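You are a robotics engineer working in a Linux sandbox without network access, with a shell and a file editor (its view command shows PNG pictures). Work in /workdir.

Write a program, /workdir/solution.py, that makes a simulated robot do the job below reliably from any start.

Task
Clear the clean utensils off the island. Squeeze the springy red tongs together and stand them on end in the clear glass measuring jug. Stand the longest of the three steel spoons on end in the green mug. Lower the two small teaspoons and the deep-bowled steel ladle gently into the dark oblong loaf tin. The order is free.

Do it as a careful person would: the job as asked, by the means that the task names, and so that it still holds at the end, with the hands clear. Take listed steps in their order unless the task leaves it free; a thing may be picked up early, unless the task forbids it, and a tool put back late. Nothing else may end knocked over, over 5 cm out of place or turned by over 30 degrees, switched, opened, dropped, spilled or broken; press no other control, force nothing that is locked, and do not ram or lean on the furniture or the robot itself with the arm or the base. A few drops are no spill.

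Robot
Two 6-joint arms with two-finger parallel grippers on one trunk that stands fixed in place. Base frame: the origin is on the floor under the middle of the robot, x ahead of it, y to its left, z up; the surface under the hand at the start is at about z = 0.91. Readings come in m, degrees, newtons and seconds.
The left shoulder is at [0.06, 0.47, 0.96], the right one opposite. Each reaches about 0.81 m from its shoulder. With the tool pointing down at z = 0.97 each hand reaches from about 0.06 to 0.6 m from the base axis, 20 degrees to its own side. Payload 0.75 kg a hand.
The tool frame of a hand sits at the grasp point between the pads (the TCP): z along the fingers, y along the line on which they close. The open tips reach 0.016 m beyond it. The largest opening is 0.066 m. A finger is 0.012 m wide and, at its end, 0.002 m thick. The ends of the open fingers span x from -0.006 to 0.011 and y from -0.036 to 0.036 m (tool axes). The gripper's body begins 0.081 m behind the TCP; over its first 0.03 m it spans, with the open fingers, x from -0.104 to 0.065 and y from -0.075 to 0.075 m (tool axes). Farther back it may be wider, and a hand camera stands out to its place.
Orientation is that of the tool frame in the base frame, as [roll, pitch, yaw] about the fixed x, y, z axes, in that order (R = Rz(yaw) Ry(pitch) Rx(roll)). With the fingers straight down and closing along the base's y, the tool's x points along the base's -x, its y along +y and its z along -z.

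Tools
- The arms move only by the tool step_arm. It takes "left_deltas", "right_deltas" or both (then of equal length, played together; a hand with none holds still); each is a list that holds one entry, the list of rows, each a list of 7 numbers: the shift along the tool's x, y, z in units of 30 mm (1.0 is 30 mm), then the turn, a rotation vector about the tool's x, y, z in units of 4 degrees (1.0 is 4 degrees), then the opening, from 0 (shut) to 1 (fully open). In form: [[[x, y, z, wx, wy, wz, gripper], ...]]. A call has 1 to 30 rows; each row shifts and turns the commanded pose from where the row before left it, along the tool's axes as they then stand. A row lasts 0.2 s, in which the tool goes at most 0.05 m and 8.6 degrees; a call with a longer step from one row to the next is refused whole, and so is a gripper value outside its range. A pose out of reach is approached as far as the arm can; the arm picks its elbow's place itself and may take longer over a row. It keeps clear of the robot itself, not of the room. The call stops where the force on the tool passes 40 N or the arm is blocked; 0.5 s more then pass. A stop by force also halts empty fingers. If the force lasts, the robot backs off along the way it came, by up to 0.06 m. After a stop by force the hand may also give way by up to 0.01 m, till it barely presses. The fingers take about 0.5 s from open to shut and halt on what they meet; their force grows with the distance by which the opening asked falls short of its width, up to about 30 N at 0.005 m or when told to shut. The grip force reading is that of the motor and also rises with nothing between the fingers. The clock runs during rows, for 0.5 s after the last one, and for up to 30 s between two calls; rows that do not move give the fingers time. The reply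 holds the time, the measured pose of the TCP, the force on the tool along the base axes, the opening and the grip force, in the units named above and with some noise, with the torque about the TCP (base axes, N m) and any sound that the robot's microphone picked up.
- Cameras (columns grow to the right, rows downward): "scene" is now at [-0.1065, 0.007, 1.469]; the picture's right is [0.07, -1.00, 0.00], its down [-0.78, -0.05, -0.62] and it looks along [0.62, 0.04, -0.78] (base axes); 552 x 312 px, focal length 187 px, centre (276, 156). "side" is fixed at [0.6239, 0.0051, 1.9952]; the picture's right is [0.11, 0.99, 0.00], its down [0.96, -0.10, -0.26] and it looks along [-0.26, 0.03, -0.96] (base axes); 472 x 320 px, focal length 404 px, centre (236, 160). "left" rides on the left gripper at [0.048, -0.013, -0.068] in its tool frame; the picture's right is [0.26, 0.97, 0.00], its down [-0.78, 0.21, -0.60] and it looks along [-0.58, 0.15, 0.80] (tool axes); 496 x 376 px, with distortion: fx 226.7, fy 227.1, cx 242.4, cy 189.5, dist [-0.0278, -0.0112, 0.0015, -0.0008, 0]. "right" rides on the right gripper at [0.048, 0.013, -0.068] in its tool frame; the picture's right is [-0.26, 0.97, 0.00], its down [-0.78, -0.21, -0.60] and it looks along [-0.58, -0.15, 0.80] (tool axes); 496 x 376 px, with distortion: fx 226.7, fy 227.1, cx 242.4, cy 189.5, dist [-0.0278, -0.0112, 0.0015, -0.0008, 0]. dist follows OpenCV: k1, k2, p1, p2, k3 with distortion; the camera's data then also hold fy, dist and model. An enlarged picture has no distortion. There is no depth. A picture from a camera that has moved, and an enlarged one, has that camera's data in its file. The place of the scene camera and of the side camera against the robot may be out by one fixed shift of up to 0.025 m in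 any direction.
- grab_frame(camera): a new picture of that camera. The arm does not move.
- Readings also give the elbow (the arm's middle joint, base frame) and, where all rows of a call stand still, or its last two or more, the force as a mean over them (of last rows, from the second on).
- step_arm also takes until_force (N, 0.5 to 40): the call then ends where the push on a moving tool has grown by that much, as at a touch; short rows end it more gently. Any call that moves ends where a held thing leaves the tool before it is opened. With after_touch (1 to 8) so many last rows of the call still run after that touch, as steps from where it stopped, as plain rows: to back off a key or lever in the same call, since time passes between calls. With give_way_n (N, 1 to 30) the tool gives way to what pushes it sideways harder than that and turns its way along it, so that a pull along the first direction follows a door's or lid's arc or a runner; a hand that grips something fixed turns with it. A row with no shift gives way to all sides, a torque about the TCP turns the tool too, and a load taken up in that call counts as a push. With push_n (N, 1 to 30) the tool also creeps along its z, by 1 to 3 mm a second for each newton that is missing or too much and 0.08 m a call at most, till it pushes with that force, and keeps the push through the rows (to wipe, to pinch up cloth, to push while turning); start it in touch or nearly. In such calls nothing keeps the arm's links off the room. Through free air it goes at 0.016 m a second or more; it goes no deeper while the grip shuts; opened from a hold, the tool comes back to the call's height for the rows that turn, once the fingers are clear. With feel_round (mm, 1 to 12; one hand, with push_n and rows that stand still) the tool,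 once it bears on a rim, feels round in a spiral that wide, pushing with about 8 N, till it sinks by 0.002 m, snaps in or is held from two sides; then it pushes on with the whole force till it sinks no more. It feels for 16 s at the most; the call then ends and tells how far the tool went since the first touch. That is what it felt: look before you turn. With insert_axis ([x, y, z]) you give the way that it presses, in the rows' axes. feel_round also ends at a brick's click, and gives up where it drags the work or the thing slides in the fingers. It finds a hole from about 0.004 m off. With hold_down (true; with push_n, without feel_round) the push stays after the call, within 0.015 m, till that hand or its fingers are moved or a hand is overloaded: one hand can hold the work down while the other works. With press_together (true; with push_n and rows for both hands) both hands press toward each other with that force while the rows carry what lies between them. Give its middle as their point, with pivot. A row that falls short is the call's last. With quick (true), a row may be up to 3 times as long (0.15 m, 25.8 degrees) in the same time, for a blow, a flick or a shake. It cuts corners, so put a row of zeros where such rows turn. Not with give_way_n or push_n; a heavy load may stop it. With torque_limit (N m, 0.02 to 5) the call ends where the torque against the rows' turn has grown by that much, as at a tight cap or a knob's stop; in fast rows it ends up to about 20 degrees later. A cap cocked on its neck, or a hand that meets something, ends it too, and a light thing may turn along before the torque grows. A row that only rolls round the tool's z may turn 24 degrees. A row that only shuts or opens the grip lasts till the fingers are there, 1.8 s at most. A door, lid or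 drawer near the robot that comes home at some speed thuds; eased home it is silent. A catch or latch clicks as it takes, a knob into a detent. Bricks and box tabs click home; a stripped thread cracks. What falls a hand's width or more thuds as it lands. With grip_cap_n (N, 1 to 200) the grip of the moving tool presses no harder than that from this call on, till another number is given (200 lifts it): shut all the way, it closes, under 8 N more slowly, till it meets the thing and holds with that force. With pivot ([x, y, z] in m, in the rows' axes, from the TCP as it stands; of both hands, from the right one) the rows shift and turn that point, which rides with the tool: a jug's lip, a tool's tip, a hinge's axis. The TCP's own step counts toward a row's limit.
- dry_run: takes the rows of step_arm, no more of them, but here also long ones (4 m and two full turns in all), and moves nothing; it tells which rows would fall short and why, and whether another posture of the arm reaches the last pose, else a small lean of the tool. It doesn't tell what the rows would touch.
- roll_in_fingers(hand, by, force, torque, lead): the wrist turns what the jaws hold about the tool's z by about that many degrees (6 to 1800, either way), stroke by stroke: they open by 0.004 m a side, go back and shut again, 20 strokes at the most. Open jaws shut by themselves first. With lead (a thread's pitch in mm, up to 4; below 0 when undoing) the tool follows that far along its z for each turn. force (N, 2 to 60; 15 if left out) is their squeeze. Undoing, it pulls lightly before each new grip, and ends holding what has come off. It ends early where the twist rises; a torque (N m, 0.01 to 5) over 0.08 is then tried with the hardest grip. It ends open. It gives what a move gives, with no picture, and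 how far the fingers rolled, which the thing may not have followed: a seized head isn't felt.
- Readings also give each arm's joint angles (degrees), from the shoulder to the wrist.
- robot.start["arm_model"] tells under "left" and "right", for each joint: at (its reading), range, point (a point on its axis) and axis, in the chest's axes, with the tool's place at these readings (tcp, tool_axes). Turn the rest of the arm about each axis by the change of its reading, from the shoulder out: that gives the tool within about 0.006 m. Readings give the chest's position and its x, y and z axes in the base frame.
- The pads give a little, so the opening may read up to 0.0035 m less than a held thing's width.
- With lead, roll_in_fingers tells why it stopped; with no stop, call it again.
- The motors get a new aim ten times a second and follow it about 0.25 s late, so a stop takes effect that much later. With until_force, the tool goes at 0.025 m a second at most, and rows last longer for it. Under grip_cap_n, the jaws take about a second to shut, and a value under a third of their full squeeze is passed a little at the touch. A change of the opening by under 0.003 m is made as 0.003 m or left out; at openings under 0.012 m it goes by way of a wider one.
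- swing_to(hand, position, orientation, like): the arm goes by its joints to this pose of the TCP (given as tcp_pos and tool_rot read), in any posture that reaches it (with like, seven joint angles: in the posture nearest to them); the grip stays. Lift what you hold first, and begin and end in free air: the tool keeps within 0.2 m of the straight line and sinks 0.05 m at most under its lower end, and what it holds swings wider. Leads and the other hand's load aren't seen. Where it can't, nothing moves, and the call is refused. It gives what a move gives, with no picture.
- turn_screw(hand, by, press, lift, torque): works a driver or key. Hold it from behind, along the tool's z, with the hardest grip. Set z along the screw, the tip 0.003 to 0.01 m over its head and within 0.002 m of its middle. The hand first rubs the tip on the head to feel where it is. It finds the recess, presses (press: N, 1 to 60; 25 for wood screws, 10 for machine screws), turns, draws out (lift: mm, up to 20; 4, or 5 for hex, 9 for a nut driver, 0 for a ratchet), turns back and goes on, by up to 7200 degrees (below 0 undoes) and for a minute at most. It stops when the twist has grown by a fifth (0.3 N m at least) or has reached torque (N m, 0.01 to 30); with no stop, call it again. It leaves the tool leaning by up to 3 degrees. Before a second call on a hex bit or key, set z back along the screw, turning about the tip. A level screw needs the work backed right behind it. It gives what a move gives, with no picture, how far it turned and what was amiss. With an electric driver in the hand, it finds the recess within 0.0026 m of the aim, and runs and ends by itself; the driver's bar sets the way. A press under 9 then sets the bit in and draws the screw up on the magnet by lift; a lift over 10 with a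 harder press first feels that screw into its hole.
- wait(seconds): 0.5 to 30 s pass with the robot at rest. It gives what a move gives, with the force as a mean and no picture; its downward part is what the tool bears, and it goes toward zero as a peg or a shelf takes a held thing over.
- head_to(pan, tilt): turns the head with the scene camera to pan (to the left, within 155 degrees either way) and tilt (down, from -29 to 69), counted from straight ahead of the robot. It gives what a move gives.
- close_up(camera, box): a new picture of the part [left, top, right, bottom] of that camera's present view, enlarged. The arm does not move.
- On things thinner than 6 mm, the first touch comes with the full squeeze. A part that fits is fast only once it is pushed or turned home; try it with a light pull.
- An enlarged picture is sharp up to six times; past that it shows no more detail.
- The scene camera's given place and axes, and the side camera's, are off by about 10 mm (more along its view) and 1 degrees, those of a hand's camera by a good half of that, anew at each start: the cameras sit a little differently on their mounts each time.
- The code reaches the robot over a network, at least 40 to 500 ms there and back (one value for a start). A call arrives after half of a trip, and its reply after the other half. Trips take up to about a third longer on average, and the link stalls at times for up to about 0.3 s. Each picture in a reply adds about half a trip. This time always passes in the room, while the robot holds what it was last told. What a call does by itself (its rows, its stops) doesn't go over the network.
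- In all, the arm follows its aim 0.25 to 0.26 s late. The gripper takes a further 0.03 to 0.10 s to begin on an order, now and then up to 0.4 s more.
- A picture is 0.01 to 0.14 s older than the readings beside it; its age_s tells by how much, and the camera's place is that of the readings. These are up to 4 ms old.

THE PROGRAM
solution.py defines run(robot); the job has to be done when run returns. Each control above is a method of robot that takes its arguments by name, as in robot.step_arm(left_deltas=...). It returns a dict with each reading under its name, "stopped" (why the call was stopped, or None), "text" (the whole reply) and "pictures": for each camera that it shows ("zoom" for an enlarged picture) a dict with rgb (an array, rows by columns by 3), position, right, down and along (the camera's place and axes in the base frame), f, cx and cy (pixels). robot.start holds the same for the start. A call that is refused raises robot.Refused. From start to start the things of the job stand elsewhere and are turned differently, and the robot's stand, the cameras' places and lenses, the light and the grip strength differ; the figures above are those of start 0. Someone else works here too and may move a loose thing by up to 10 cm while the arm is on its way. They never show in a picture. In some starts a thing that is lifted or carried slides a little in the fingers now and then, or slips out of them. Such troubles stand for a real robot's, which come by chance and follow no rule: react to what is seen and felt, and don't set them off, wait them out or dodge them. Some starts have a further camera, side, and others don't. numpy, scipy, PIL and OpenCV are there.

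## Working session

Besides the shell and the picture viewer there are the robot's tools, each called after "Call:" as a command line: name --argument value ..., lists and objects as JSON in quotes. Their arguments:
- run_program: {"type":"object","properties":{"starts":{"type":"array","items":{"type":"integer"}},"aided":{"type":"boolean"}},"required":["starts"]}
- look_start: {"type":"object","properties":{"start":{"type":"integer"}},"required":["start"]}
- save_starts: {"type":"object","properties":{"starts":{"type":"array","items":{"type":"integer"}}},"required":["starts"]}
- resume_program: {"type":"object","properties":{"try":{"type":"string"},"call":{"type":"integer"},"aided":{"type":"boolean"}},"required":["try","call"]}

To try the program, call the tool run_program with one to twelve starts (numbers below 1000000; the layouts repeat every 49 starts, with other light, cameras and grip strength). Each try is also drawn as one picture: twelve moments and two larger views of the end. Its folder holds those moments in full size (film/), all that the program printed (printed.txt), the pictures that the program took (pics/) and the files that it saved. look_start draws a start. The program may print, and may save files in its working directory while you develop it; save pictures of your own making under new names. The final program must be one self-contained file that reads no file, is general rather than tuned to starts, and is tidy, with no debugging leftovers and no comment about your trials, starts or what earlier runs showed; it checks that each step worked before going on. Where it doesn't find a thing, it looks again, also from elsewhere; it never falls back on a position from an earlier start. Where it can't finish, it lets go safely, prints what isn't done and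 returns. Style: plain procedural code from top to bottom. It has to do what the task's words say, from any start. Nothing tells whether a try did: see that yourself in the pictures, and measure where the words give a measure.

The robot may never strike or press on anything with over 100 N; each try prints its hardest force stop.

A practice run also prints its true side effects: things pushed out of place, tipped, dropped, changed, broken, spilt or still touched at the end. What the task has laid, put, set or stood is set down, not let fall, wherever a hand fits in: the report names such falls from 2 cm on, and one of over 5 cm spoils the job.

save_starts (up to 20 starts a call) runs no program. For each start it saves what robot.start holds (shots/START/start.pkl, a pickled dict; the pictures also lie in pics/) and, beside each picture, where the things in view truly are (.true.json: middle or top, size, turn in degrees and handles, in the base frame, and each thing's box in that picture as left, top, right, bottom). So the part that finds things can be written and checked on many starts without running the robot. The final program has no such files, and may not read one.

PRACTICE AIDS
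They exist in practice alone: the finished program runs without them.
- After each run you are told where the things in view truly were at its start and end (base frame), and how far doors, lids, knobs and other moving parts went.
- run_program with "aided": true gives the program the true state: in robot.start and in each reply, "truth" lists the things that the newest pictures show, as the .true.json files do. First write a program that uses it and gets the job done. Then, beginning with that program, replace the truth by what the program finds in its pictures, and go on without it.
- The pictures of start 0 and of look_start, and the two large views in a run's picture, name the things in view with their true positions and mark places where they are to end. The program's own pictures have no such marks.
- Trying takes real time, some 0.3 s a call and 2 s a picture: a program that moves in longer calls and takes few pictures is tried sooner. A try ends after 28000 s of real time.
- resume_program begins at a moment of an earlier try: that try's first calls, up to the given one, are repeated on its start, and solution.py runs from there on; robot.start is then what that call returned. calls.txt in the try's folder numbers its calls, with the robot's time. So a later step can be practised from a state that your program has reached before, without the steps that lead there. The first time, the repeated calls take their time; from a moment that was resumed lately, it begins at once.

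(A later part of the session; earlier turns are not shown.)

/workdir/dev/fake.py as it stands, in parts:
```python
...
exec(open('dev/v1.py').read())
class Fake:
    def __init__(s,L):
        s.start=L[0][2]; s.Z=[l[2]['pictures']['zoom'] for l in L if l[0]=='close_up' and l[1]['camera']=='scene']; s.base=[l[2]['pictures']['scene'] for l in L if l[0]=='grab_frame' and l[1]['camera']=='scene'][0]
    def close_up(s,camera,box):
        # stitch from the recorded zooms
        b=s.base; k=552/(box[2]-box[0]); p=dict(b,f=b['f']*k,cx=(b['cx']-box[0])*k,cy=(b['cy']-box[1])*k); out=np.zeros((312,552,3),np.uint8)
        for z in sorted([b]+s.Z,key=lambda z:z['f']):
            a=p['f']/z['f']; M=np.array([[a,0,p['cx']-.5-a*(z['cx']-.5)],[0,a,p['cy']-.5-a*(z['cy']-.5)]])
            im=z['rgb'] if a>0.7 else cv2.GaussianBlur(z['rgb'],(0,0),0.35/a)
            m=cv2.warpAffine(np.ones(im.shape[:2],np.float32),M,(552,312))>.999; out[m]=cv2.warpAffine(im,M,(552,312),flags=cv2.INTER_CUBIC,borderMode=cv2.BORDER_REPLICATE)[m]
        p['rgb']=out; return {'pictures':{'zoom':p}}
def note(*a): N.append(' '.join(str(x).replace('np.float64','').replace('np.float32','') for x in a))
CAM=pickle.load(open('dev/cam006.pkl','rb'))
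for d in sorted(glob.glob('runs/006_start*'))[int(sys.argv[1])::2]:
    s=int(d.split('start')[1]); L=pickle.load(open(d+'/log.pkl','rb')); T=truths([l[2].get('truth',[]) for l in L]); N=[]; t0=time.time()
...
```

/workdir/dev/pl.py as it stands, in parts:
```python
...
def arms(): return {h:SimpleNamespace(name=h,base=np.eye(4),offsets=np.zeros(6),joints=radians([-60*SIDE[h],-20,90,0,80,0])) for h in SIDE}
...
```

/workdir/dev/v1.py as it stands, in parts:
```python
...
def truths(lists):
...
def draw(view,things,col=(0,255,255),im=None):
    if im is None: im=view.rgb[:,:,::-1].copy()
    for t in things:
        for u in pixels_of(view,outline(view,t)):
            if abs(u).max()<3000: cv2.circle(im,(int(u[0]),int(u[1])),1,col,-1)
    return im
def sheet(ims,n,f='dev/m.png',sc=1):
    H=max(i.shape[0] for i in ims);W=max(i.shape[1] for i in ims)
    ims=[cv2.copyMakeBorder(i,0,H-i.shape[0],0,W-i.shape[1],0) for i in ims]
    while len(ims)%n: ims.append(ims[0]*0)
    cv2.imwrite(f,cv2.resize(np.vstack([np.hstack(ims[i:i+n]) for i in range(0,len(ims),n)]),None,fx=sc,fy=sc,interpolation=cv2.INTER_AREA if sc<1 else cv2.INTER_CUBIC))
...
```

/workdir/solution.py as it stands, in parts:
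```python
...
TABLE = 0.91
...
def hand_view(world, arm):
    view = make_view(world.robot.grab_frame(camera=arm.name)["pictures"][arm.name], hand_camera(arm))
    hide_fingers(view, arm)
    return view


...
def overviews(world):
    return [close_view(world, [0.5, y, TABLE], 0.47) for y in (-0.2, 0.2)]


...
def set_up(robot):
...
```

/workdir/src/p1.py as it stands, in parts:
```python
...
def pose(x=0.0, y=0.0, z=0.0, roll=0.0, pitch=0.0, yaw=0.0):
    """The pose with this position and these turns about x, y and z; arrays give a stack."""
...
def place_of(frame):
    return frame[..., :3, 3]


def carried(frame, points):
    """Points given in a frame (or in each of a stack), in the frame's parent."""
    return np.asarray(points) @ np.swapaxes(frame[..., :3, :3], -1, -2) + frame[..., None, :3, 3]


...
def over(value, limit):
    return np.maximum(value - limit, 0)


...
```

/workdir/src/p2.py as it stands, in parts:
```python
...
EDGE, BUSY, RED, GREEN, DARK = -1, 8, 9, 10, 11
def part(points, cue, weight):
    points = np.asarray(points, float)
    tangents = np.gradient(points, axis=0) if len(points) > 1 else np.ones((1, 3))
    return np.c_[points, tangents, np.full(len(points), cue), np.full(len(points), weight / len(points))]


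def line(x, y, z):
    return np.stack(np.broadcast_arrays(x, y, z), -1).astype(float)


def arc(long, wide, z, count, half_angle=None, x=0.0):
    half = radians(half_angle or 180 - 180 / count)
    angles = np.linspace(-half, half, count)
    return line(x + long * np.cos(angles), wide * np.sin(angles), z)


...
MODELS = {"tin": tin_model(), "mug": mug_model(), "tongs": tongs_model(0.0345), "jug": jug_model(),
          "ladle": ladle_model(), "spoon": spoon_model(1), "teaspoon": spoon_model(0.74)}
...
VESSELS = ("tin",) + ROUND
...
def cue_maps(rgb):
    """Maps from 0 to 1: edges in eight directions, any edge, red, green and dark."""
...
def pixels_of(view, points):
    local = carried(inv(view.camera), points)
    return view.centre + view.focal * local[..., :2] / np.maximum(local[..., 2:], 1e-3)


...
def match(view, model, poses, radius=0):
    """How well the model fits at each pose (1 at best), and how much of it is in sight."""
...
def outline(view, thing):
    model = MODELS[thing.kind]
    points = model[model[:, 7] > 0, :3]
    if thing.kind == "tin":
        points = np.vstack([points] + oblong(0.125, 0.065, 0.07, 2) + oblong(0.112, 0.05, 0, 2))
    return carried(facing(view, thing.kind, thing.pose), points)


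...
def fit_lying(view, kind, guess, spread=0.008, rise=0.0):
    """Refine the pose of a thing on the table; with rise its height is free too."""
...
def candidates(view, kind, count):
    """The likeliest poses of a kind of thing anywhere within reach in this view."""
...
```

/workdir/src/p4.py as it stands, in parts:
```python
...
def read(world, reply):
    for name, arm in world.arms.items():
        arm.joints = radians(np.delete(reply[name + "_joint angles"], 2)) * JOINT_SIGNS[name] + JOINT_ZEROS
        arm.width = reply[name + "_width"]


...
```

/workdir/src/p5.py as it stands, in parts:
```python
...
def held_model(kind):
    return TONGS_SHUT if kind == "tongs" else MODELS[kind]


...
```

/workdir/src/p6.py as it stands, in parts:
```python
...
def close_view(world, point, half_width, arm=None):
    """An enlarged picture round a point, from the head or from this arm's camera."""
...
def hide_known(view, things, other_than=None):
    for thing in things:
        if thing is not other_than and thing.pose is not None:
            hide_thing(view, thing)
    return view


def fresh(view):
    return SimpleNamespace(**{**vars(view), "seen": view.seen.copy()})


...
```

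View /workdir/dev/m.png

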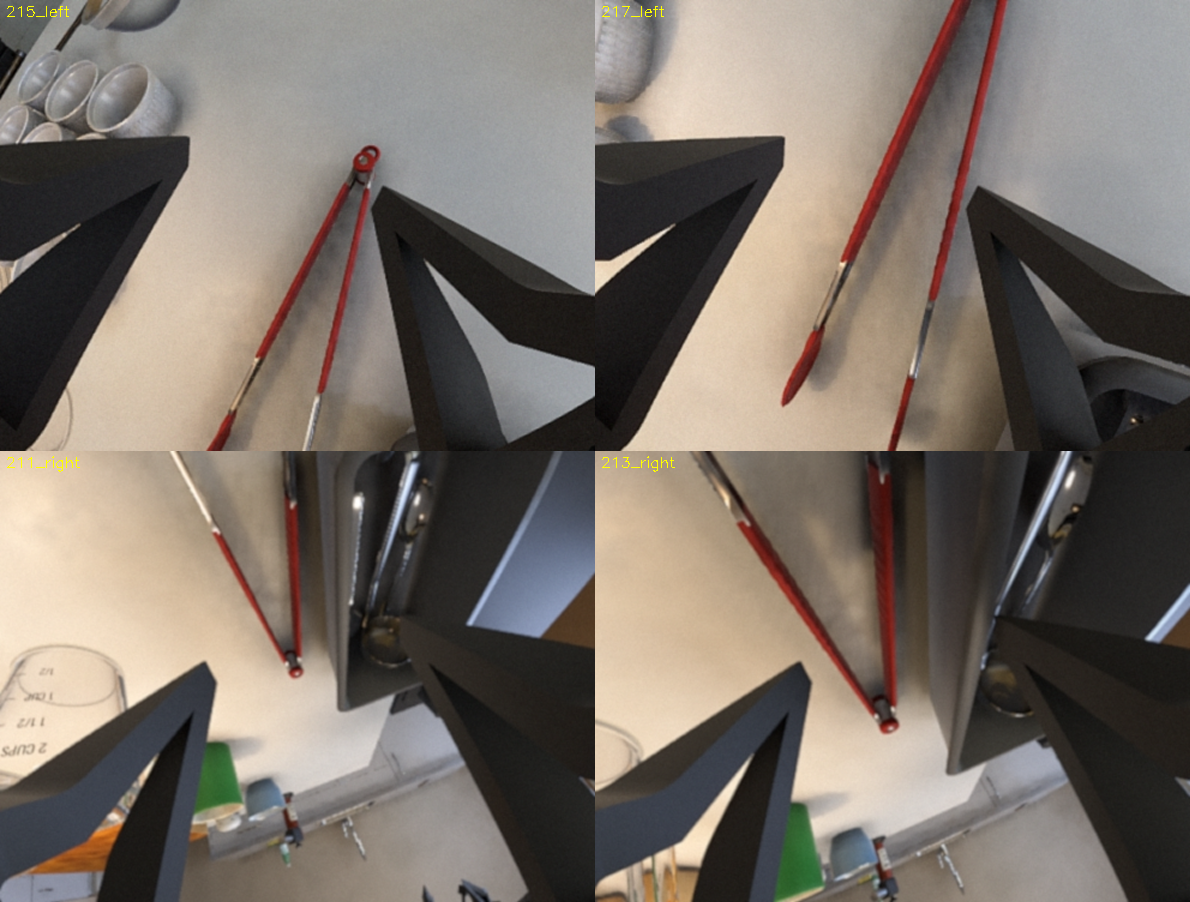

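```bash
cd /workdir && cat > dev/ab.py <<'E'
exec(open('dev/v1.py').read())
ims=[]
for d in sys.argv[3:]:
    for l in pickle.load(open(d+'/log.pkl','rb')):
        if l[0]=='keep' and l[1]==sys.argv[1] and l[2]['kind'] in sys.argv[2].split(','):
            k=l[2]
            for v in k['views']:
                im=v.rgb[:,:,::-1].copy()
                m=held_model(k['kind']); P=k['tool']@k['grip'] if 'tool' in k else k['pose']
                for u in pixels_of(v,carried(P,m[m[:,7]>0,:3]))[::2]: cv2.circle(im,(int(u[0]),int(u[1])),1,(0,255,255),-1)
                for u in pixels_of(v,outline(v,k['vessel']))[::2]: cv2.circle(im,(int(u[0]),int(u[1])),1,(255,0,255),-1)
                ims.append(im)
sheet(ims,3,sc=0.9)
E
python dev/ab.py above ladle,tongs runs/007_start25 runs/007_start41 runs/007_start7
```

```text
(no output)
```

View /workdir/dev/m.png

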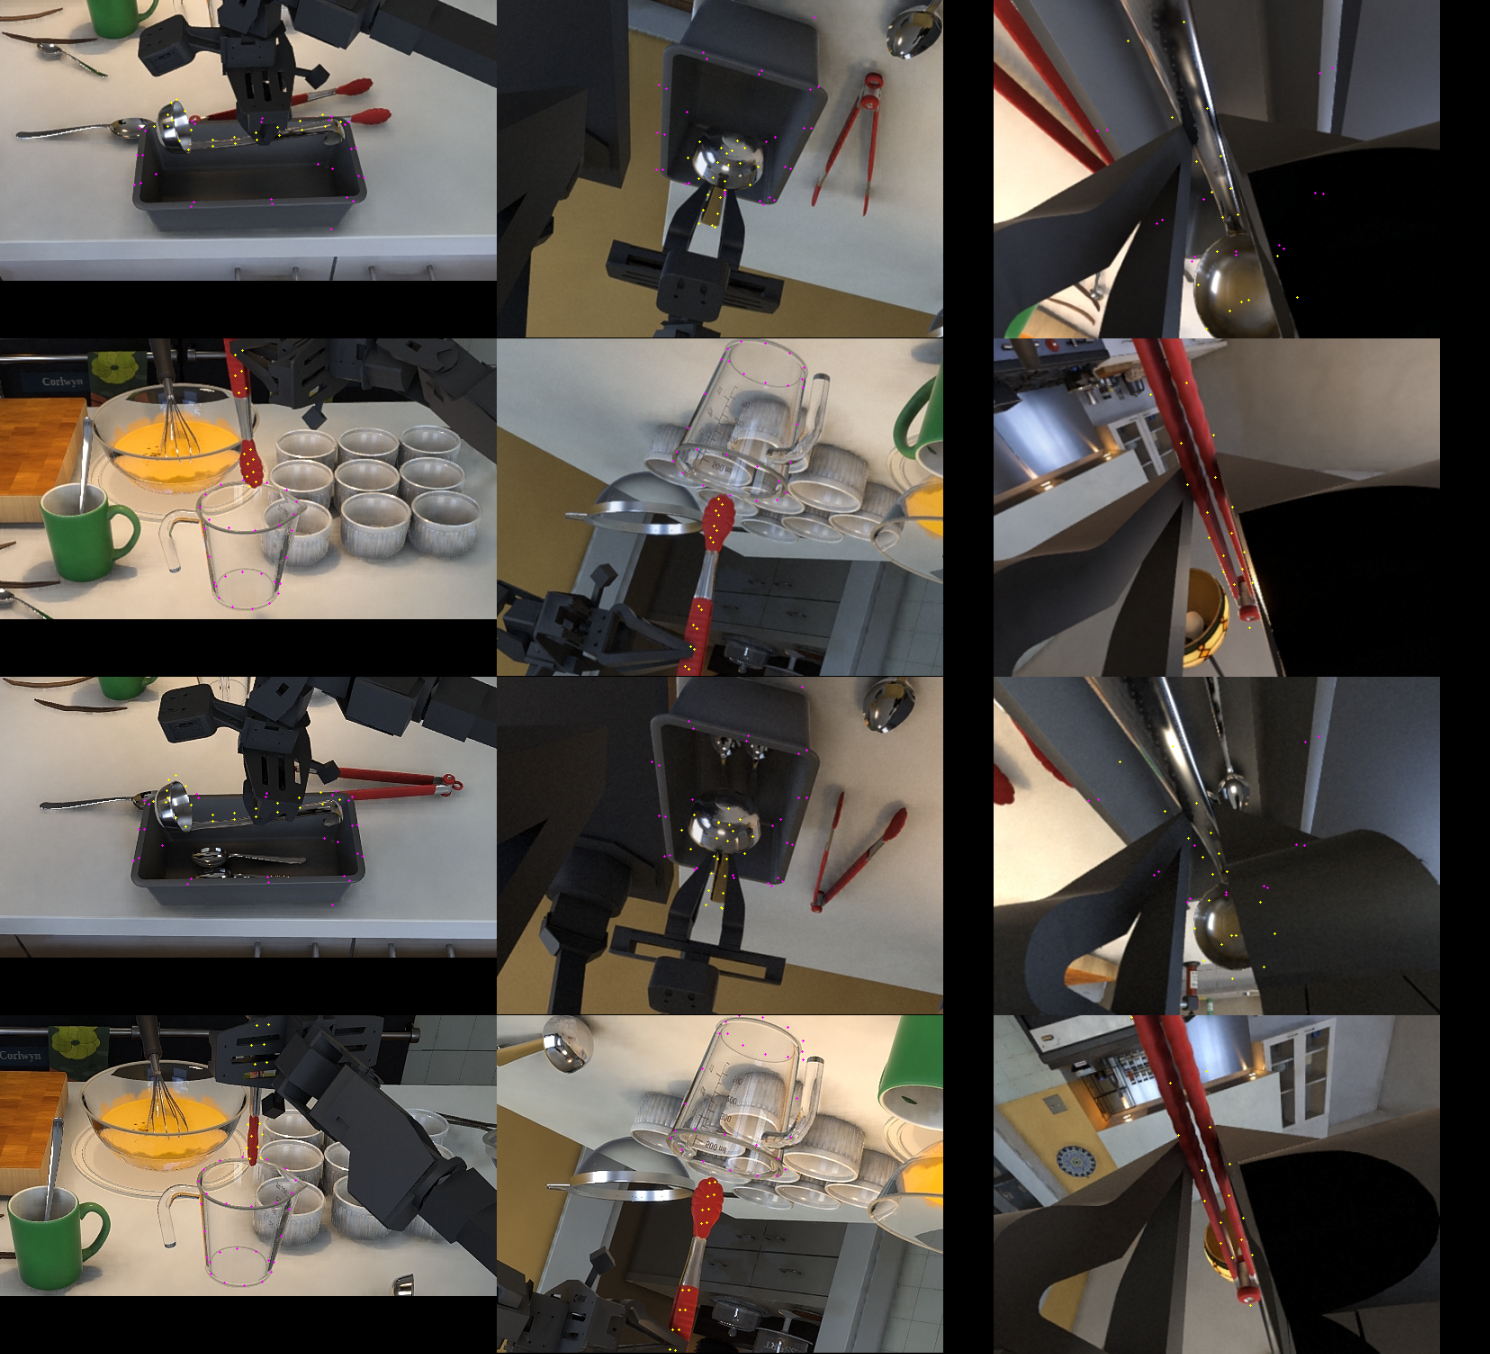

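```bash
cd /workdir && export OMP_NUM_THREADS=1 OPENBLAS_NUM_THREADS=1; cat > dev/lad.py <<'E'
exec(open('dev/v1.py').read())
src=open('dev/fake.py').read(); exec(src[src.index('class Fake'):src.index('def note')])
CAM=pickle.load(open('dev/cam006.pkl','rb')); print(type(CAM), list(CAM)[:3] if isinstance(CAM,dict) else len(CAM))
ims=[]
for d in sorted(glob.glob('runs/006_start*')):
    s=int(d.split('start')[1]); L=pickle.load(open(d+'/log.pkl','rb')); T=truths([l[2].get('truth',[]) for l in L])
    r=Fake(L); w=SimpleNamespace(robot=r,things=[],head=CAM[s])
    t=[t for t in T if t.kind=='ladle'][0]
    v=close_view(w,place_of(t.pose),0.23); f,sc=fit_lying(v,'ladle',t.pose,0.004)
    u=pixels_of(v,[place_of(f)])[0].astype(int)
    im=v.rgb[:,:,::-1].copy(); im=cv2.resize(im,None,fx=2,fy=2,interpolation=cv2.INTER_CUBIC)
    for p in pixels_of(v,outline(v,SimpleNamespace(kind='ladle',pose=f))): cv2.circle(im,(int(2*p[0]),int(2*p[1])),1,(0,255,255),-1)
    im=im[max(0,2*u[1]-140):2*u[1]+100,max(0,2*u[0]-260):2*u[0]+260].copy(); cv2.putText(im,'%d %.2f'%(s,sc),(5,20),0,0.6,(0,0,255),2); ims.append(im)
sheet(ims,3)
E
python dev/lad.py
```

```text
<class 'dict'> [0, 1, 13]
```

View /workdir/dev/m.png

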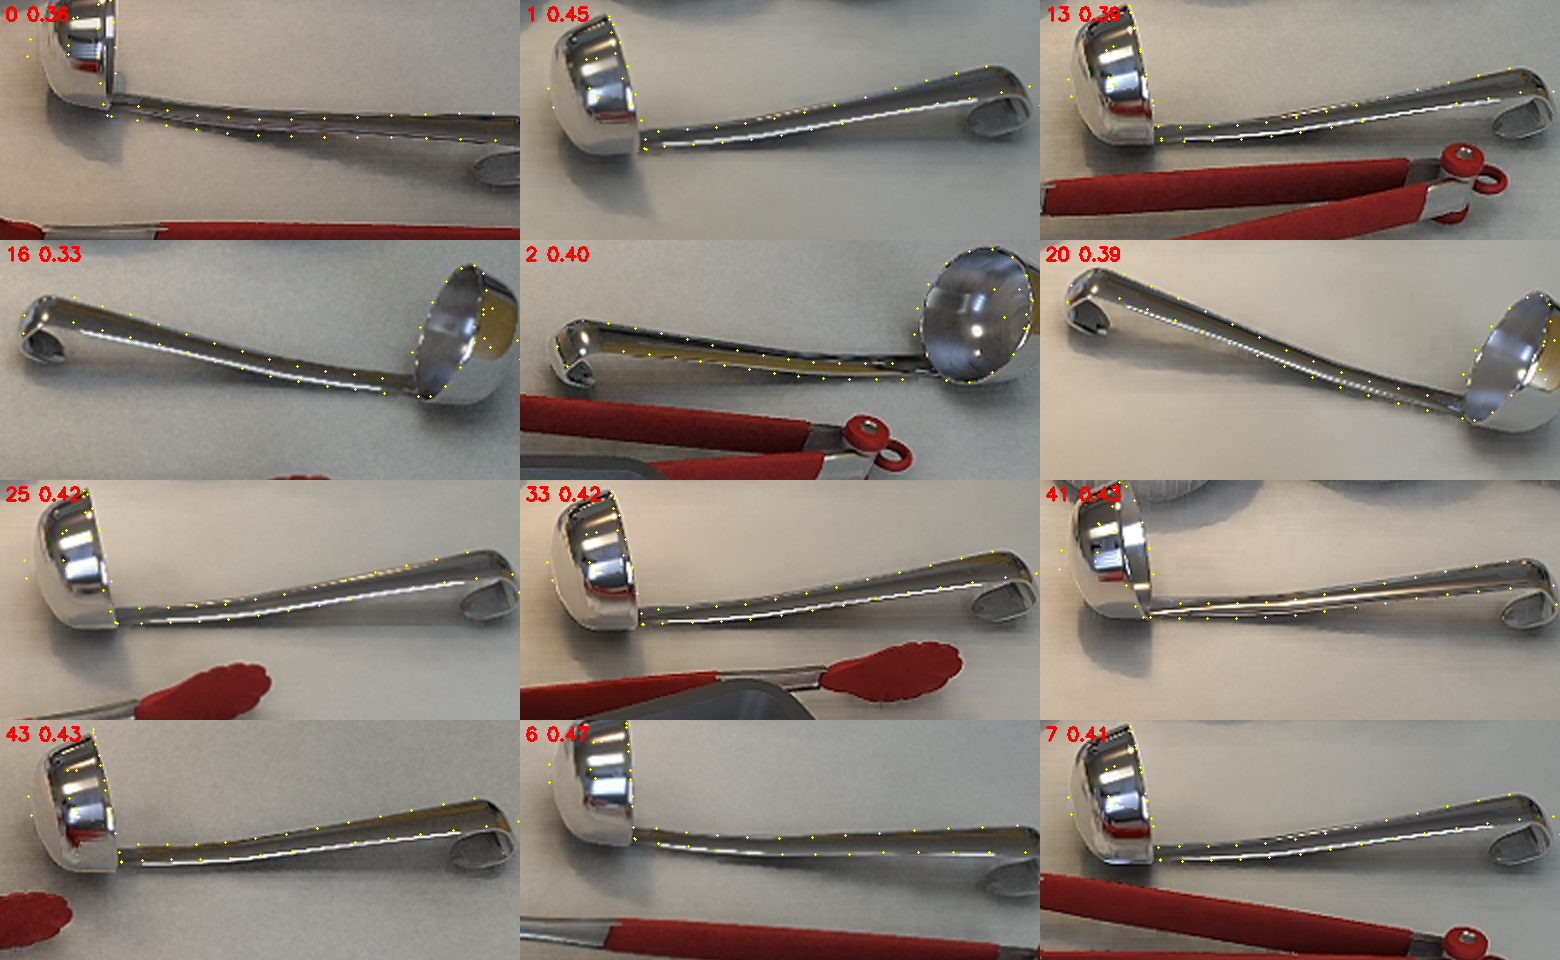

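```bash
cd /workdir && cat > dev/ds.py <<'E'


def run(robot):
    world = set_up(robot)
    overviews(world)
    for x, ys in ((0.33, (-0.36, 0, 0.36)), (0.6, (-0.38, 0, 0.38))):
        for y in ys:
            close_view(world, [x, y, TABLE], 0.24)
    for arm in world.arms.values():
        hand_view(world, arm)
E
cat src/p[1-9].py dev/ds.py dev/wrap.py > solution.py; python - <<'E'
exec(open('dev/v1.py').read())
L=pickle.load(open('runs/007_start7/log.pkl','rb'))
head=[l for l in L if l[0]=='keep'][0][2]['head']
class R:
    start=L[0][2]
    def close_up(s,camera,box): print(box); raise StopIteration
w=SimpleNamespace(robot=R(),head=head)
for x, ys in ((0.33, (-0.36, 0, 0.36)), (0.6, (-0.38, 0, 0.38))):
    for y in ys:
        try: close_view(w,[x,y,TABLE],0.24)
        except StopIteration: pass
for y in (-.2,.2):
        try: close_view(w,[.5,y,TABLE],0.47)
        except StopIteration: pass
E
```

```text
[316, 144, 475, 234]
[196, 144, 356, 234]
[76, 144, 236, 234]
[312, 96, 438, 167]
[213, 96, 339, 167]
[113, 96, 239, 168]
[199, 74, 466, 226]
[85, 74, 352, 226]
```

```bash
cd /workdir && export OMP_NUM_THREADS=1 OPENBLAS_NUM_THREADS=1; cat > dev/cand.py <<'E'
# candidates for the steel things, with labels
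exec(open('dev/v1.py').read())
src=open('dev/fake.py').read(); exec(src[src.index('class Fake'):src.index('def note')])
CAM=pickle.load(open('dev/cam006.pkl','rb')); out=[]
for d in sorted(glob.glob('runs/006_start*'))[int(sys.argv[1])::2]:
    s=int(d.split('start')[1]); L=pickle.load(open(d+'/log.pkl','rb')); T=truths([l[2].get('truth',[]) for l in L])
    r=Fake(L); w=SimpleNamespace(robot=r,things=[t for t in T if t.kind in VESSELS+('tongs',)],head=CAM[s]); V=overviews(w)
    for kind in ('ladle','spoon','teaspoon'):
        C=[g for v in V for g in candidates(hide_known(fresh(v),w.things),kind,7)]+[(t.pose,9) for t in T if t.kind==kind]
        done=[]
        for f,sc in sorted(C,key=lambda g:-g[1]):
            if sc<0.22 or any(norm(place_of(f-o))<0.012 and f[:3,0]@o[:3,0]>0.9 for o in done): continue
            done.append(f)
            v=hide_known(close_view(w,place_of(f)+[0,0,.01],0.23),w.things); f2,s2=fit_lying(v,kind,f,0.004)
            near=min(T,key=lambda t:norm(place_of(t.pose-f2))); dist=norm(place_of(near.pose-f2))
            lab=near.kind==kind and dist<0.012 and near.pose[:3,0]@f2[:3,0]>0.9
            out.append(dict(s=s,kind=kind,pose=f2,score=s2,lab=lab,near=near.kind if dist<0.07 else '-',rgb=v.rgb,camera=v.camera,focal=v.focal,centre=v.centre,seen=v.seen.astype(np.uint8)))
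pickle.dump(out,open('dev/cand_%s.pkl'%sys.argv[1],'wb'))
E
(python dev/cand.py 0 & python dev/cand.py 1; wait); cat > dev/cand2.py <<'E'
exec(open('dev/v1.py').read())
C=pickle.load(open('dev/cand_0.pkl','rb'))+pickle.load(open('dev/cand_1.pkl','rb'))
ims=[]
for kind in ('ladle','spoon','teaspoon'):
    P=sorted(c['score'] for c in C if c['kind']==kind and c['lab']); N=sorted([c for c in C if c['kind']==kind and not c['lab']],key=lambda c:-c['score'])
    print(kind,len(N),'true',['%.2f'%p for p in P[:8]],'false',['%.2f%s'%(c['score'],c['near'][:3]) for c in N[:24]])
    for c in N[:10]:
        v=SimpleNamespace(**c); im=draw(v,[SimpleNamespace(kind=kind,pose=c['pose'])]); u=np.clip(pixels_of(v,[place_of(c['pose'])])[0].astype(int),[150,90],[552-150,312-90])
        im=im[u[1]-90:u[1]+90,u[0]-150:u[0]+150].copy(); cv2.putText(im,'%s %d %.2f'%(kind,c['s'],c['score']),(5,20),0,0.6,(0,0,255),2); ims.append(im)
sheet(ims,5)
E
python dev/cand2.py
```

```text
ladle 120 true ['0.34', '0.37', '0.38', '0.40', '0.40', '0.41', '0.41', '0.41'] false ['0.42-', '0.39-', '0.39-', '0.39-', '0.39-', '0.38-', '0.38-', '0.38tin', '0.37-', '0.37-', '0.37-', '0.37-', '0.37-', '0.37-', '0.37-', '0.36-', '0.36-', '0.36-', '0.35-', '0.35-', '0.35-', '0.35-', '0.35-', '0.35-']
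spoon 65 true ['0.31', '0.41', '0.42', '0.42', '0.43', '0.43', '0.43', '0.44'] false ['0.38tea', '0.35-', '0.35tea', '0.35tea', '0.35tea', '0.34tea', '0.34mug', '0.34tea', '0.33-', '0.33tea', '0.33tea', '0.33ton', '0.33tea', '0.33lad', '0.33lad', '0.32lad', '0.32tea', '0.31-', '0.31-', '0.31-', '0.31tea', '0.31tea', '0.31-', '0.30tea']
teaspoon 62 true ['0.30', '0.36', '0.37', '0.38', '0.38', '0.39', '0.39', '0.41'] false ['0.41-', '0.41-', '0.37-', '0.34ton', '0.32lad', '0.32-', '0.32-', '0.31lad', '0.30spo', '0.30-', '0.29spo', '0.29tin', '0.29-', '0.29lad', '0.29tin', '0.28tin', '0.28-', '0.28-', '0.27-', '0.26-', '0.26spo', '0.26-', '0.26-', '0.26-']
```

View /workdir/dev/m.png

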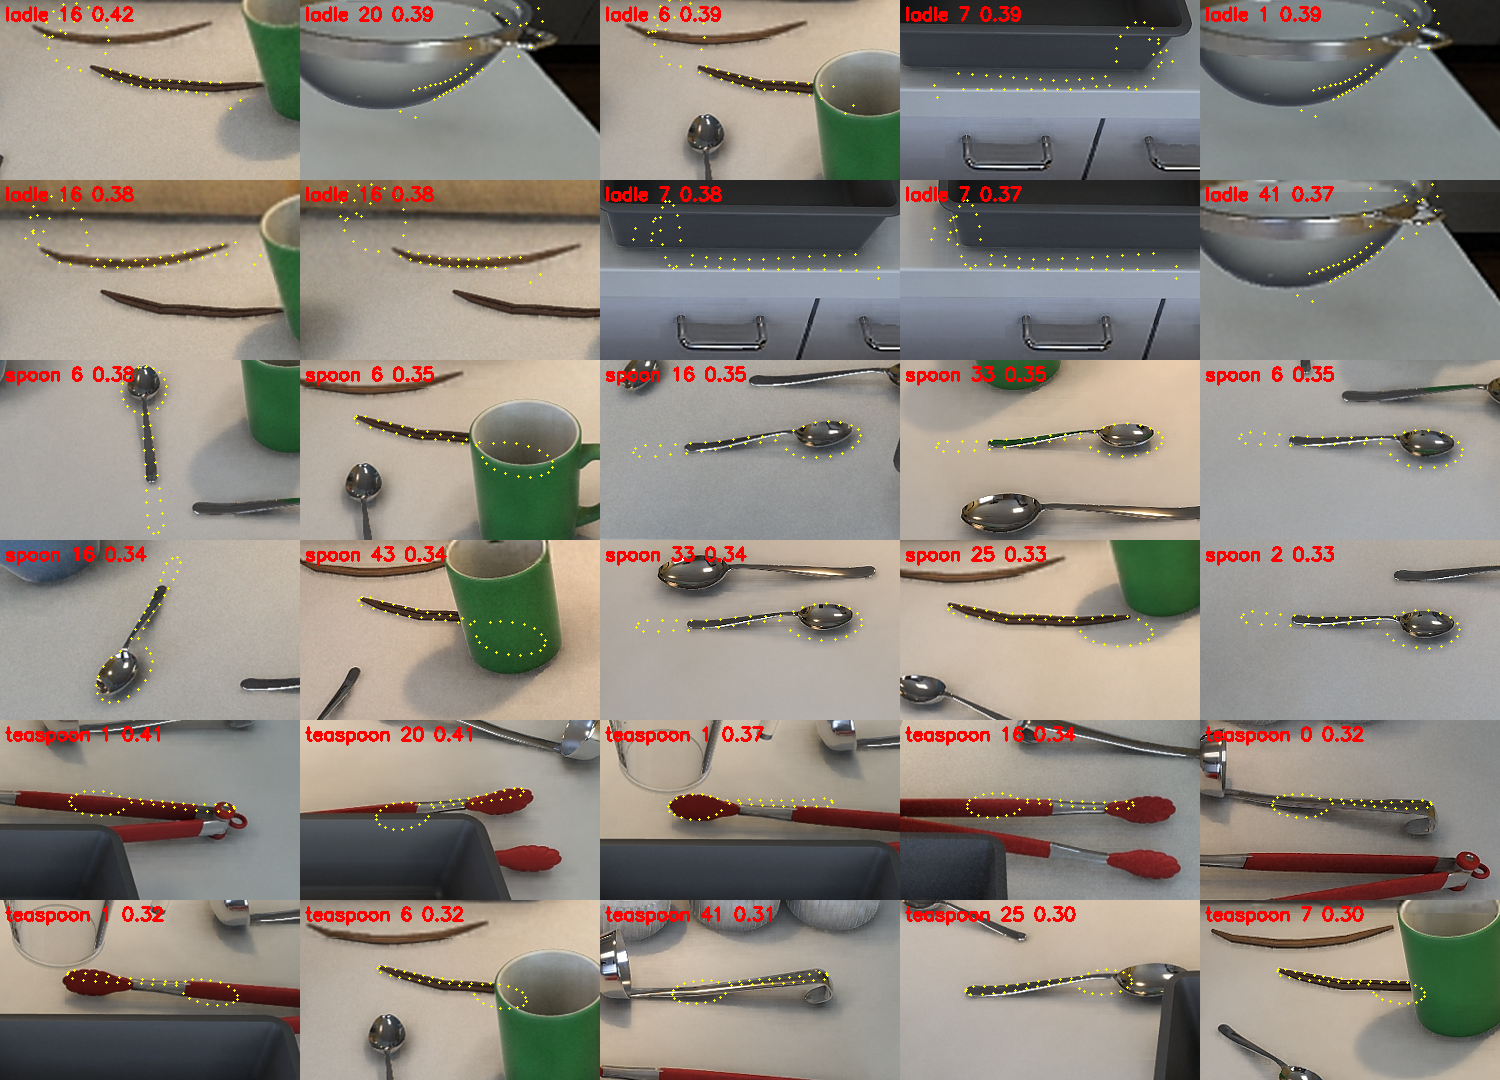

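```bash
cd /workdir && export OMP_NUM_THREADS=1 OPENBLAS_NUM_THREADS=1; cat > dev/cand3.py <<'E'
exec(open('dev/v1.py').read())
C=pickle.load(open('dev/cand_0.pkl','rb'))+pickle.load(open('dev/cand_1.pkl','rb'))
np.set_printoptions(precision=2)
F=[]
for c in C:
    v=SimpleNamespace(**c); v.seen=v.seen.astype(np.float32); v.cues=cue_maps(v.rgb); v.widened={}
    k=c['kind']; m=MODELS[k]; sz=0.74 if k=='teaspoon' else 1
    def sc(mm):
        w=over(mm[:,7],0).sum() or 1; return float(match(v,mm,c['pose'],0)[0]/w)
    cuts=[-1,-0.06,-0.015,0.052,1] if k=='ladle' else np.array([-1,-0.062,-0.015,0.03,1])*sz
    f=[sc(m[(m[:,0]>=a)&(m[:,0]<b)]) for a,b in zip(cuts,cuts[1:])]
    if k=='ladle':
        inner=part(line(0.08,[0,0.012,-0.012,0,0.012,-0.012],[0.03,0.035,0.035,0.045,0.02,0.02]),BUSY,1)
        hook=part(carried(pose(-0.087,0,0.0165,roll=pi/2),arc(0.0125,0.0125,0,10)),BUSY,1)
        pts=inner[:,:3]
    else:
        inner=part(arc(0.016*sz,0.01*sz,0.008*sz,8,None,0.0635*sz),BUSY,1); hook=inner; pts=inner[:,:3]
    u=pixels_of(v,carried(c['pose'],pts)); mask=np.zeros(v.seen.shape,np.uint8); cv2.fillConvexPoly(mask,cv2.convexHull(u.astype(np.int32)),1); mask=cv2.dilate(mask,np.ones((5,5)))
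    px=v.rgb[mask>0].astype(float); g=px.mean(1) if len(px) else np.zeros(1)
    tab=np.percentile(v.rgb.mean(2),70)
    f+=[sc(inner),sc(hook),(np.percentile(g,97)-np.percentile(g,10))/tab, sc(np.c_[m[m[:,7]>0][:,:6],np.full((m[:,7]>0).sum(),RED),m[m[:,7]>0][:,7]])]
    F.append((k,c['lab'],c['near'],c['s'],c['score'],np.array(f)))
pickle.dump(F,open('dev/candF.pkl','wb'))
for k in ('ladle','spoon','teaspoon'):
    print(k)
    for f in sorted([f for f in F if f[0]==k and f[1]],key=lambda f:f[4])[:7]: print('  T',f[3],'%.2f'%f[4],f[5])
    for f in sorted([f for f in F if f[0]==k and not f[1]],key=lambda f:-f[4]-f[5][:5].min())[:8]: print('  F',f[3],f[2],'%.2f'%f[4],f[5])
E
python dev/cand3.py
```

```text
ladle
  T 16 0.34 [0.4  0.53 0.19 0.34 0.4  0.73 1.13 0.  ]
  T 0 0.37 [0.55 0.29 0.32 0.36 0.79 0.65 1.21 0.  ]
  T 20 0.38 [0.48 0.5  0.26 0.37 0.51 0.69 1.07 0.  ]
  T 13 0.40 [0.31 0.48 0.28 0.46 0.91 0.8  1.36 0.  ]
  T 7 0.40 [0.19 0.53 0.37 0.44 0.93 0.74 1.46 0.  ]
  T 2 0.41 [0.48 0.38 0.28 0.47 0.28 0.76 1.06 0.  ]
  T 13 0.41 [0.3  0.46 0.35 0.46 0.88 0.76 1.34 0.  ]
  F 1 - 0.39 [0.29 0.44 0.53 0.31 0.7  0.24 0.46 0.  ]
  F 20 - 0.39 [0.31 0.47 0.57 0.29 0.84 0.32 0.55 0.  ]
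  F 2 - 0.37 [0.36 0.42 0.47 0.3  0.66 0.29 0.8  0.  ]
  F 7 - 0.39 [0.3  0.61 0.47 0.28 0.3  0.33 0.3  0.08]
  F 0 - 0.37 [0.3  0.41 0.5  0.29 0.75 0.31 0.89 0.  ]
  F 6 - 0.37 [0.28 0.38 0.48 0.32 0.47 0.2  0.74 0.  ]
  F 33 - 0.37 [0.27 0.37 0.48 0.33 0.68 0.2  0.67 0.  ]
  F 41 - 0.37 [0.26 0.45 0.5  0.3  0.79 0.29 0.54 0.  ]
spoon
  T 25 0.31 [0.29 0.49 0.52 0.16 0.64 0.64 0.74 0.03]
  T 1 0.41 [0.51 0.44 0.34 0.37 0.63 0.63 0.98 0.  ]
  T 7 0.42 [0.58 0.34 0.44 0.35 0.57 0.57 0.89 0.  ]
  T 0 0.42 [0.62 0.34 0.55 0.29 0.68 0.68 0.89 0.02]
  T 13 0.43 [0.62 0.22 0.68 0.27 0.4  0.4  0.96 0.05]
  T 2 0.43 [0.52 0.49 0.42 0.35 0.71 0.71 0.86 0.03]
  T 6 0.43 [0.66 0.19 0.35 0.41 0.69 0.69 0.88 0.02]
  F 6 - 0.35 [0.53 0.35 0.36 0.25 0.25 0.25 0.45 0.12]
  F 43 mug 0.34 [0.46 0.42 0.32 0.25 0.25 0.25 0.05 0.13]
  F 25 - 0.33 [0.35 0.33 0.42 0.29 0.23 0.23 0.13 0.  ]
  F 1 - 0.31 [0.32 0.33 0.46 0.24 0.28 0.28 0.15 0.  ]
  F 0 - 0.31 [0.32 0.31 0.43 0.24 0.31 0.31 0.18 0.  ]
  F 7 tongs 0.28 [0.29 0.28 0.38 0.24 0.25 0.25 0.24 0.21]
  F 16 tongs 0.33 [0.46 0.38 0.44 0.19 0.25 0.25 0.47 0.19]
  F 16 tongs 0.28 [0.24 0.34 0.41 0.23 0.25 0.25 0.29 0.16]
teaspoon
  T 43 0.30 [0.35 0.33 0.13 0.35 0.58 0.58 1.15 0.  ]
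  T 2 0.36 [0.42 0.35 0.12 0.43 0.73 0.73 1.2  0.  ]
  T 41 0.37 [0.48 0.44 0.19 0.35 0.76 0.76 1.26 0.  ]
  T 16 0.38 [0.53 0.42 0.18 0.38 0.72 0.72 1.25 0.  ]
  T 20 0.38 [0.51 0.28 0.35 0.36 0.65 0.65 0.62 0.  ]
  T 16 0.39 [0.66 0.49 0.28 0.26 0.62 0.62 1.03 0.  ]
  T 43 0.39 [0.61 0.45 0.33 0.28 0.62 0.62 0.97 0.  ]
  F 20 - 0.41 [0.44 0.3  0.53 0.36 0.25 0.25 0.32 0.29]
  F 1 - 0.41 [0.5  0.54 0.56 0.24 0.25 0.25 0.25 0.21]
  F 1 - 0.37 [0.2  0.37 0.43 0.44 0.25 0.25 0.06 0.14]
  F 1 - 0.32 [0.47 0.29 0.35 0.24 0.25 0.25 0.49 0.21]
  F 16 tongs 0.34 [0.31 0.57 0.52 0.21 0.25 0.25 0.24 0.19]
  F 6 - 0.32 [0.54 0.33 0.19 0.24 0.34 0.34 0.63 0.07]
  F 41 ladle 0.31 [0.38 0.3  0.54 0.17 0.83 0.83 1.22 0.  ]
  F 7 - 0.30 [0.48 0.36 0.17 0.25 0.47 0.47 0.8  0.04]
```

```bash
cd /workdir && export OMP_NUM_THREADS=1 OPENBLAS_NUM_THREADS=1; cat > dev/cand4.py <<'E'
exec(open('dev/v1.py').read())
C=pickle.load(open('dev/cand_0.pkl','rb'))+pickle.load(open('dev/cand_1.pkl','rb'))
np.set_printoptions(precision=2)
def glints(v,k,P):
    m=MODELS[k]; m=m[m[:,7]>0]; bowl=m[m[:,0]>0.55*m[:,0].max(),:3]
    if k=='ladle': bowl=m[m[:,0]>0.055,:3]
    mask=np.zeros(v.seen.shape,np.uint8); cv2.fillConvexPoly(mask,cv2.convexHull(pixels_of(v,carried(P,bowl)).astype(np.int32)),1)
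    ring=(cv2.dilate(mask,np.ones((25,25)))>0)&(mask==0)
    g=v.rgb.min(2).astype(float); a=g[(mask>0)&(v.seen>0)]; b=g[ring]
    if len(a)<10: return [0,0,0]
    t=np.percentile(b,80)
    return [np.percentile(a,99)/t, np.percentile(a,10)/t, (mask*v.seen).sum()/mask.sum()]
F=[]
for c in C:
    v=SimpleNamespace(**c); F.append((c['kind'],c['lab'],c['near'],c['s'],c['score'],np.array(glints(v,c['kind'],c['pose']))))
for k in ('ladle','spoon','teaspoon'):
    print(k)
    print('  T',[(f[3],'%.2f'%f[4],str(f[5])) for f in sorted([f for f in F if f[0]==k and f[1]],key=lambda f:f[5][0])[:8]])
    print('  F',[(f[3],f[2],'%.2f'%f[4],str(f[5])) for f in sorted([f for f in F if f[0]==k and not f[1] and f[2] not in ('ladle','spoon','teaspoon') and f[4]>0.26],key=lambda f:-f[5][0])[:14]])
E
python dev/cand4.py
```

```text
ladle
  T [(25, '0.43', '[1.51 0.37 1.  ]'), (2, '0.41', '[1.53 0.4  1.  ]'), (16, '0.34', '[1.53 0.33 1.  ]'), (20, '0.38', '[1.55 0.39 1.  ]'), (33, '0.43', '[1.55 0.28 1.  ]'), (6, '0.46', '[1.59 0.38 1.  ]'), (7, '0.40', '[1.59 0.23 1.  ]'), (13, '0.40', '[1.61 0.28 1.  ]')]
  F [(6, '-', '0.27', '[2.68 0.26 1.  ]'), (6, '-', '0.30', '[2.12 0.15 1.  ]'), (6, '-', '0.26', '[1.84 0.09 1.  ]'), (43, '-', '0.36', '[1.82 0.37 0.99]'), (0, '-', '0.37', '[1.7  0.13 1.  ]'), (6, '-', '0.26', '[1.51 0.15 1.  ]'), (1, '-', '0.39', '[1.5  0.38 1.  ]'), (2, '-', '0.37', '[1.3  0.24 1.  ]'), (16, '-', '0.30', '[1.28 0.29 1.  ]'), (43, '-', '0.26', '[1.27 0.   1.  ]'), (41, '-', '0.37', '[1.27 0.33 1.  ]'), (20, '-', '0.39', '[1.26 0.24 1.  ]'), (43, '-', '0.30', '[1.24 0.24 1.  ]'), (13, 'mug', '0.32', '[1.23 0.18 1.  ]')]
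spoon
  T [(41, '0.49', '[1.02 0.16 0.15]'), (25, '0.31', '[1.38 0.32 0.87]'), (25, '0.46', '[1.39 0.39 0.66]'), (16, '0.44', '[1.44 0.52 0.13]'), (43, '0.51', '[1.47 0.23 1.  ]'), (1, '0.41', '[1.49 0.24 1.  ]'), (13, '0.43', '[1.59 0.43 0.36]'), (7, '0.42', '[1.59 0.28 1.  ]')]
  F [(7, 'tongs', '0.28', '[1.38 1.12 0.09]'), (7, '-', '0.27', '[1.21 0.7  1.  ]'), (6, '-', '0.27', '[1.15 0.54 1.  ]'), (2, '-', '0.27', '[1.1  0.11 0.44]'), (1, '-', '0.29', '[1.05 0.99 0.54]'), (20, '-', '0.30', '[1.05 0.59 1.  ]'), (43, '-', '0.30', '[1.05 0.99 0.24]'), (16, '-', '0.27', '[1.02 0.68 1.  ]'), (16, 'tongs', '0.33', '[1.02 0.9  0.15]'), (1, '-', '0.31', '[1.02 0.63 1.  ]'), (0, '-', '0.31', '[1.   0.53 1.  ]'), (16, 'tongs', '0.28', '[0.98 0.19 0.2 ]'), (25, '-', '0.33', '[0.94 0.61 1.  ]'), (1, '-', '0.31', '[0.91 0.6  1.  ]')]
teaspoon
  T [(1, '0.41', '[1.27 0.24 1.  ]'), (6, '0.49', '[1.36 0.26 1.  ]'), (13, '0.58', '[1.39 0.15 1.  ]'), (20, '0.44', '[1.46 0.23 1.  ]'), (43, '0.39', '[1.47 0.22 1.  ]'), (0, '0.47', '[1.48 0.23 1.  ]'), (25, '0.41', '[1.49 0.27 1.  ]'), (20, '0.38', '[1.51 0.26 1.  ]')]
  F [(6, 'tin', '0.28', '[1.23 0.7  1.  ]'), (6, 'tin', '0.29', '[1.22 0.68 1.  ]'), (6, '-', '0.26', '[1.2  0.73 1.  ]'), (6, '-', '0.26', '[1.17 0.78 0.88]'), (6, '-', '0.26', '[1.17 0.92 1.  ]'), (6, '-', '0.26', '[1.16 0.88 0.95]'), (25, '-', '0.29', '[1.14 0.84 1.  ]'), (1, '-', '0.26', '[1.14 0.38 0.1 ]'), (25, 'tin', '0.29', '[1.11 0.94 1.  ]'), (1, '-', '0.37', '[1.06 0.08 0.19]'), (6, '-', '0.32', '[1.04 0.77 0.14]'), (1, '-', '0.32', '[1.04 0.51 0.06]'), (1, '-', '0.27', '[1.03 0.58 0.63]'), (1, '-', '0.28', '[1.01 0.22 1.  ]')]
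```

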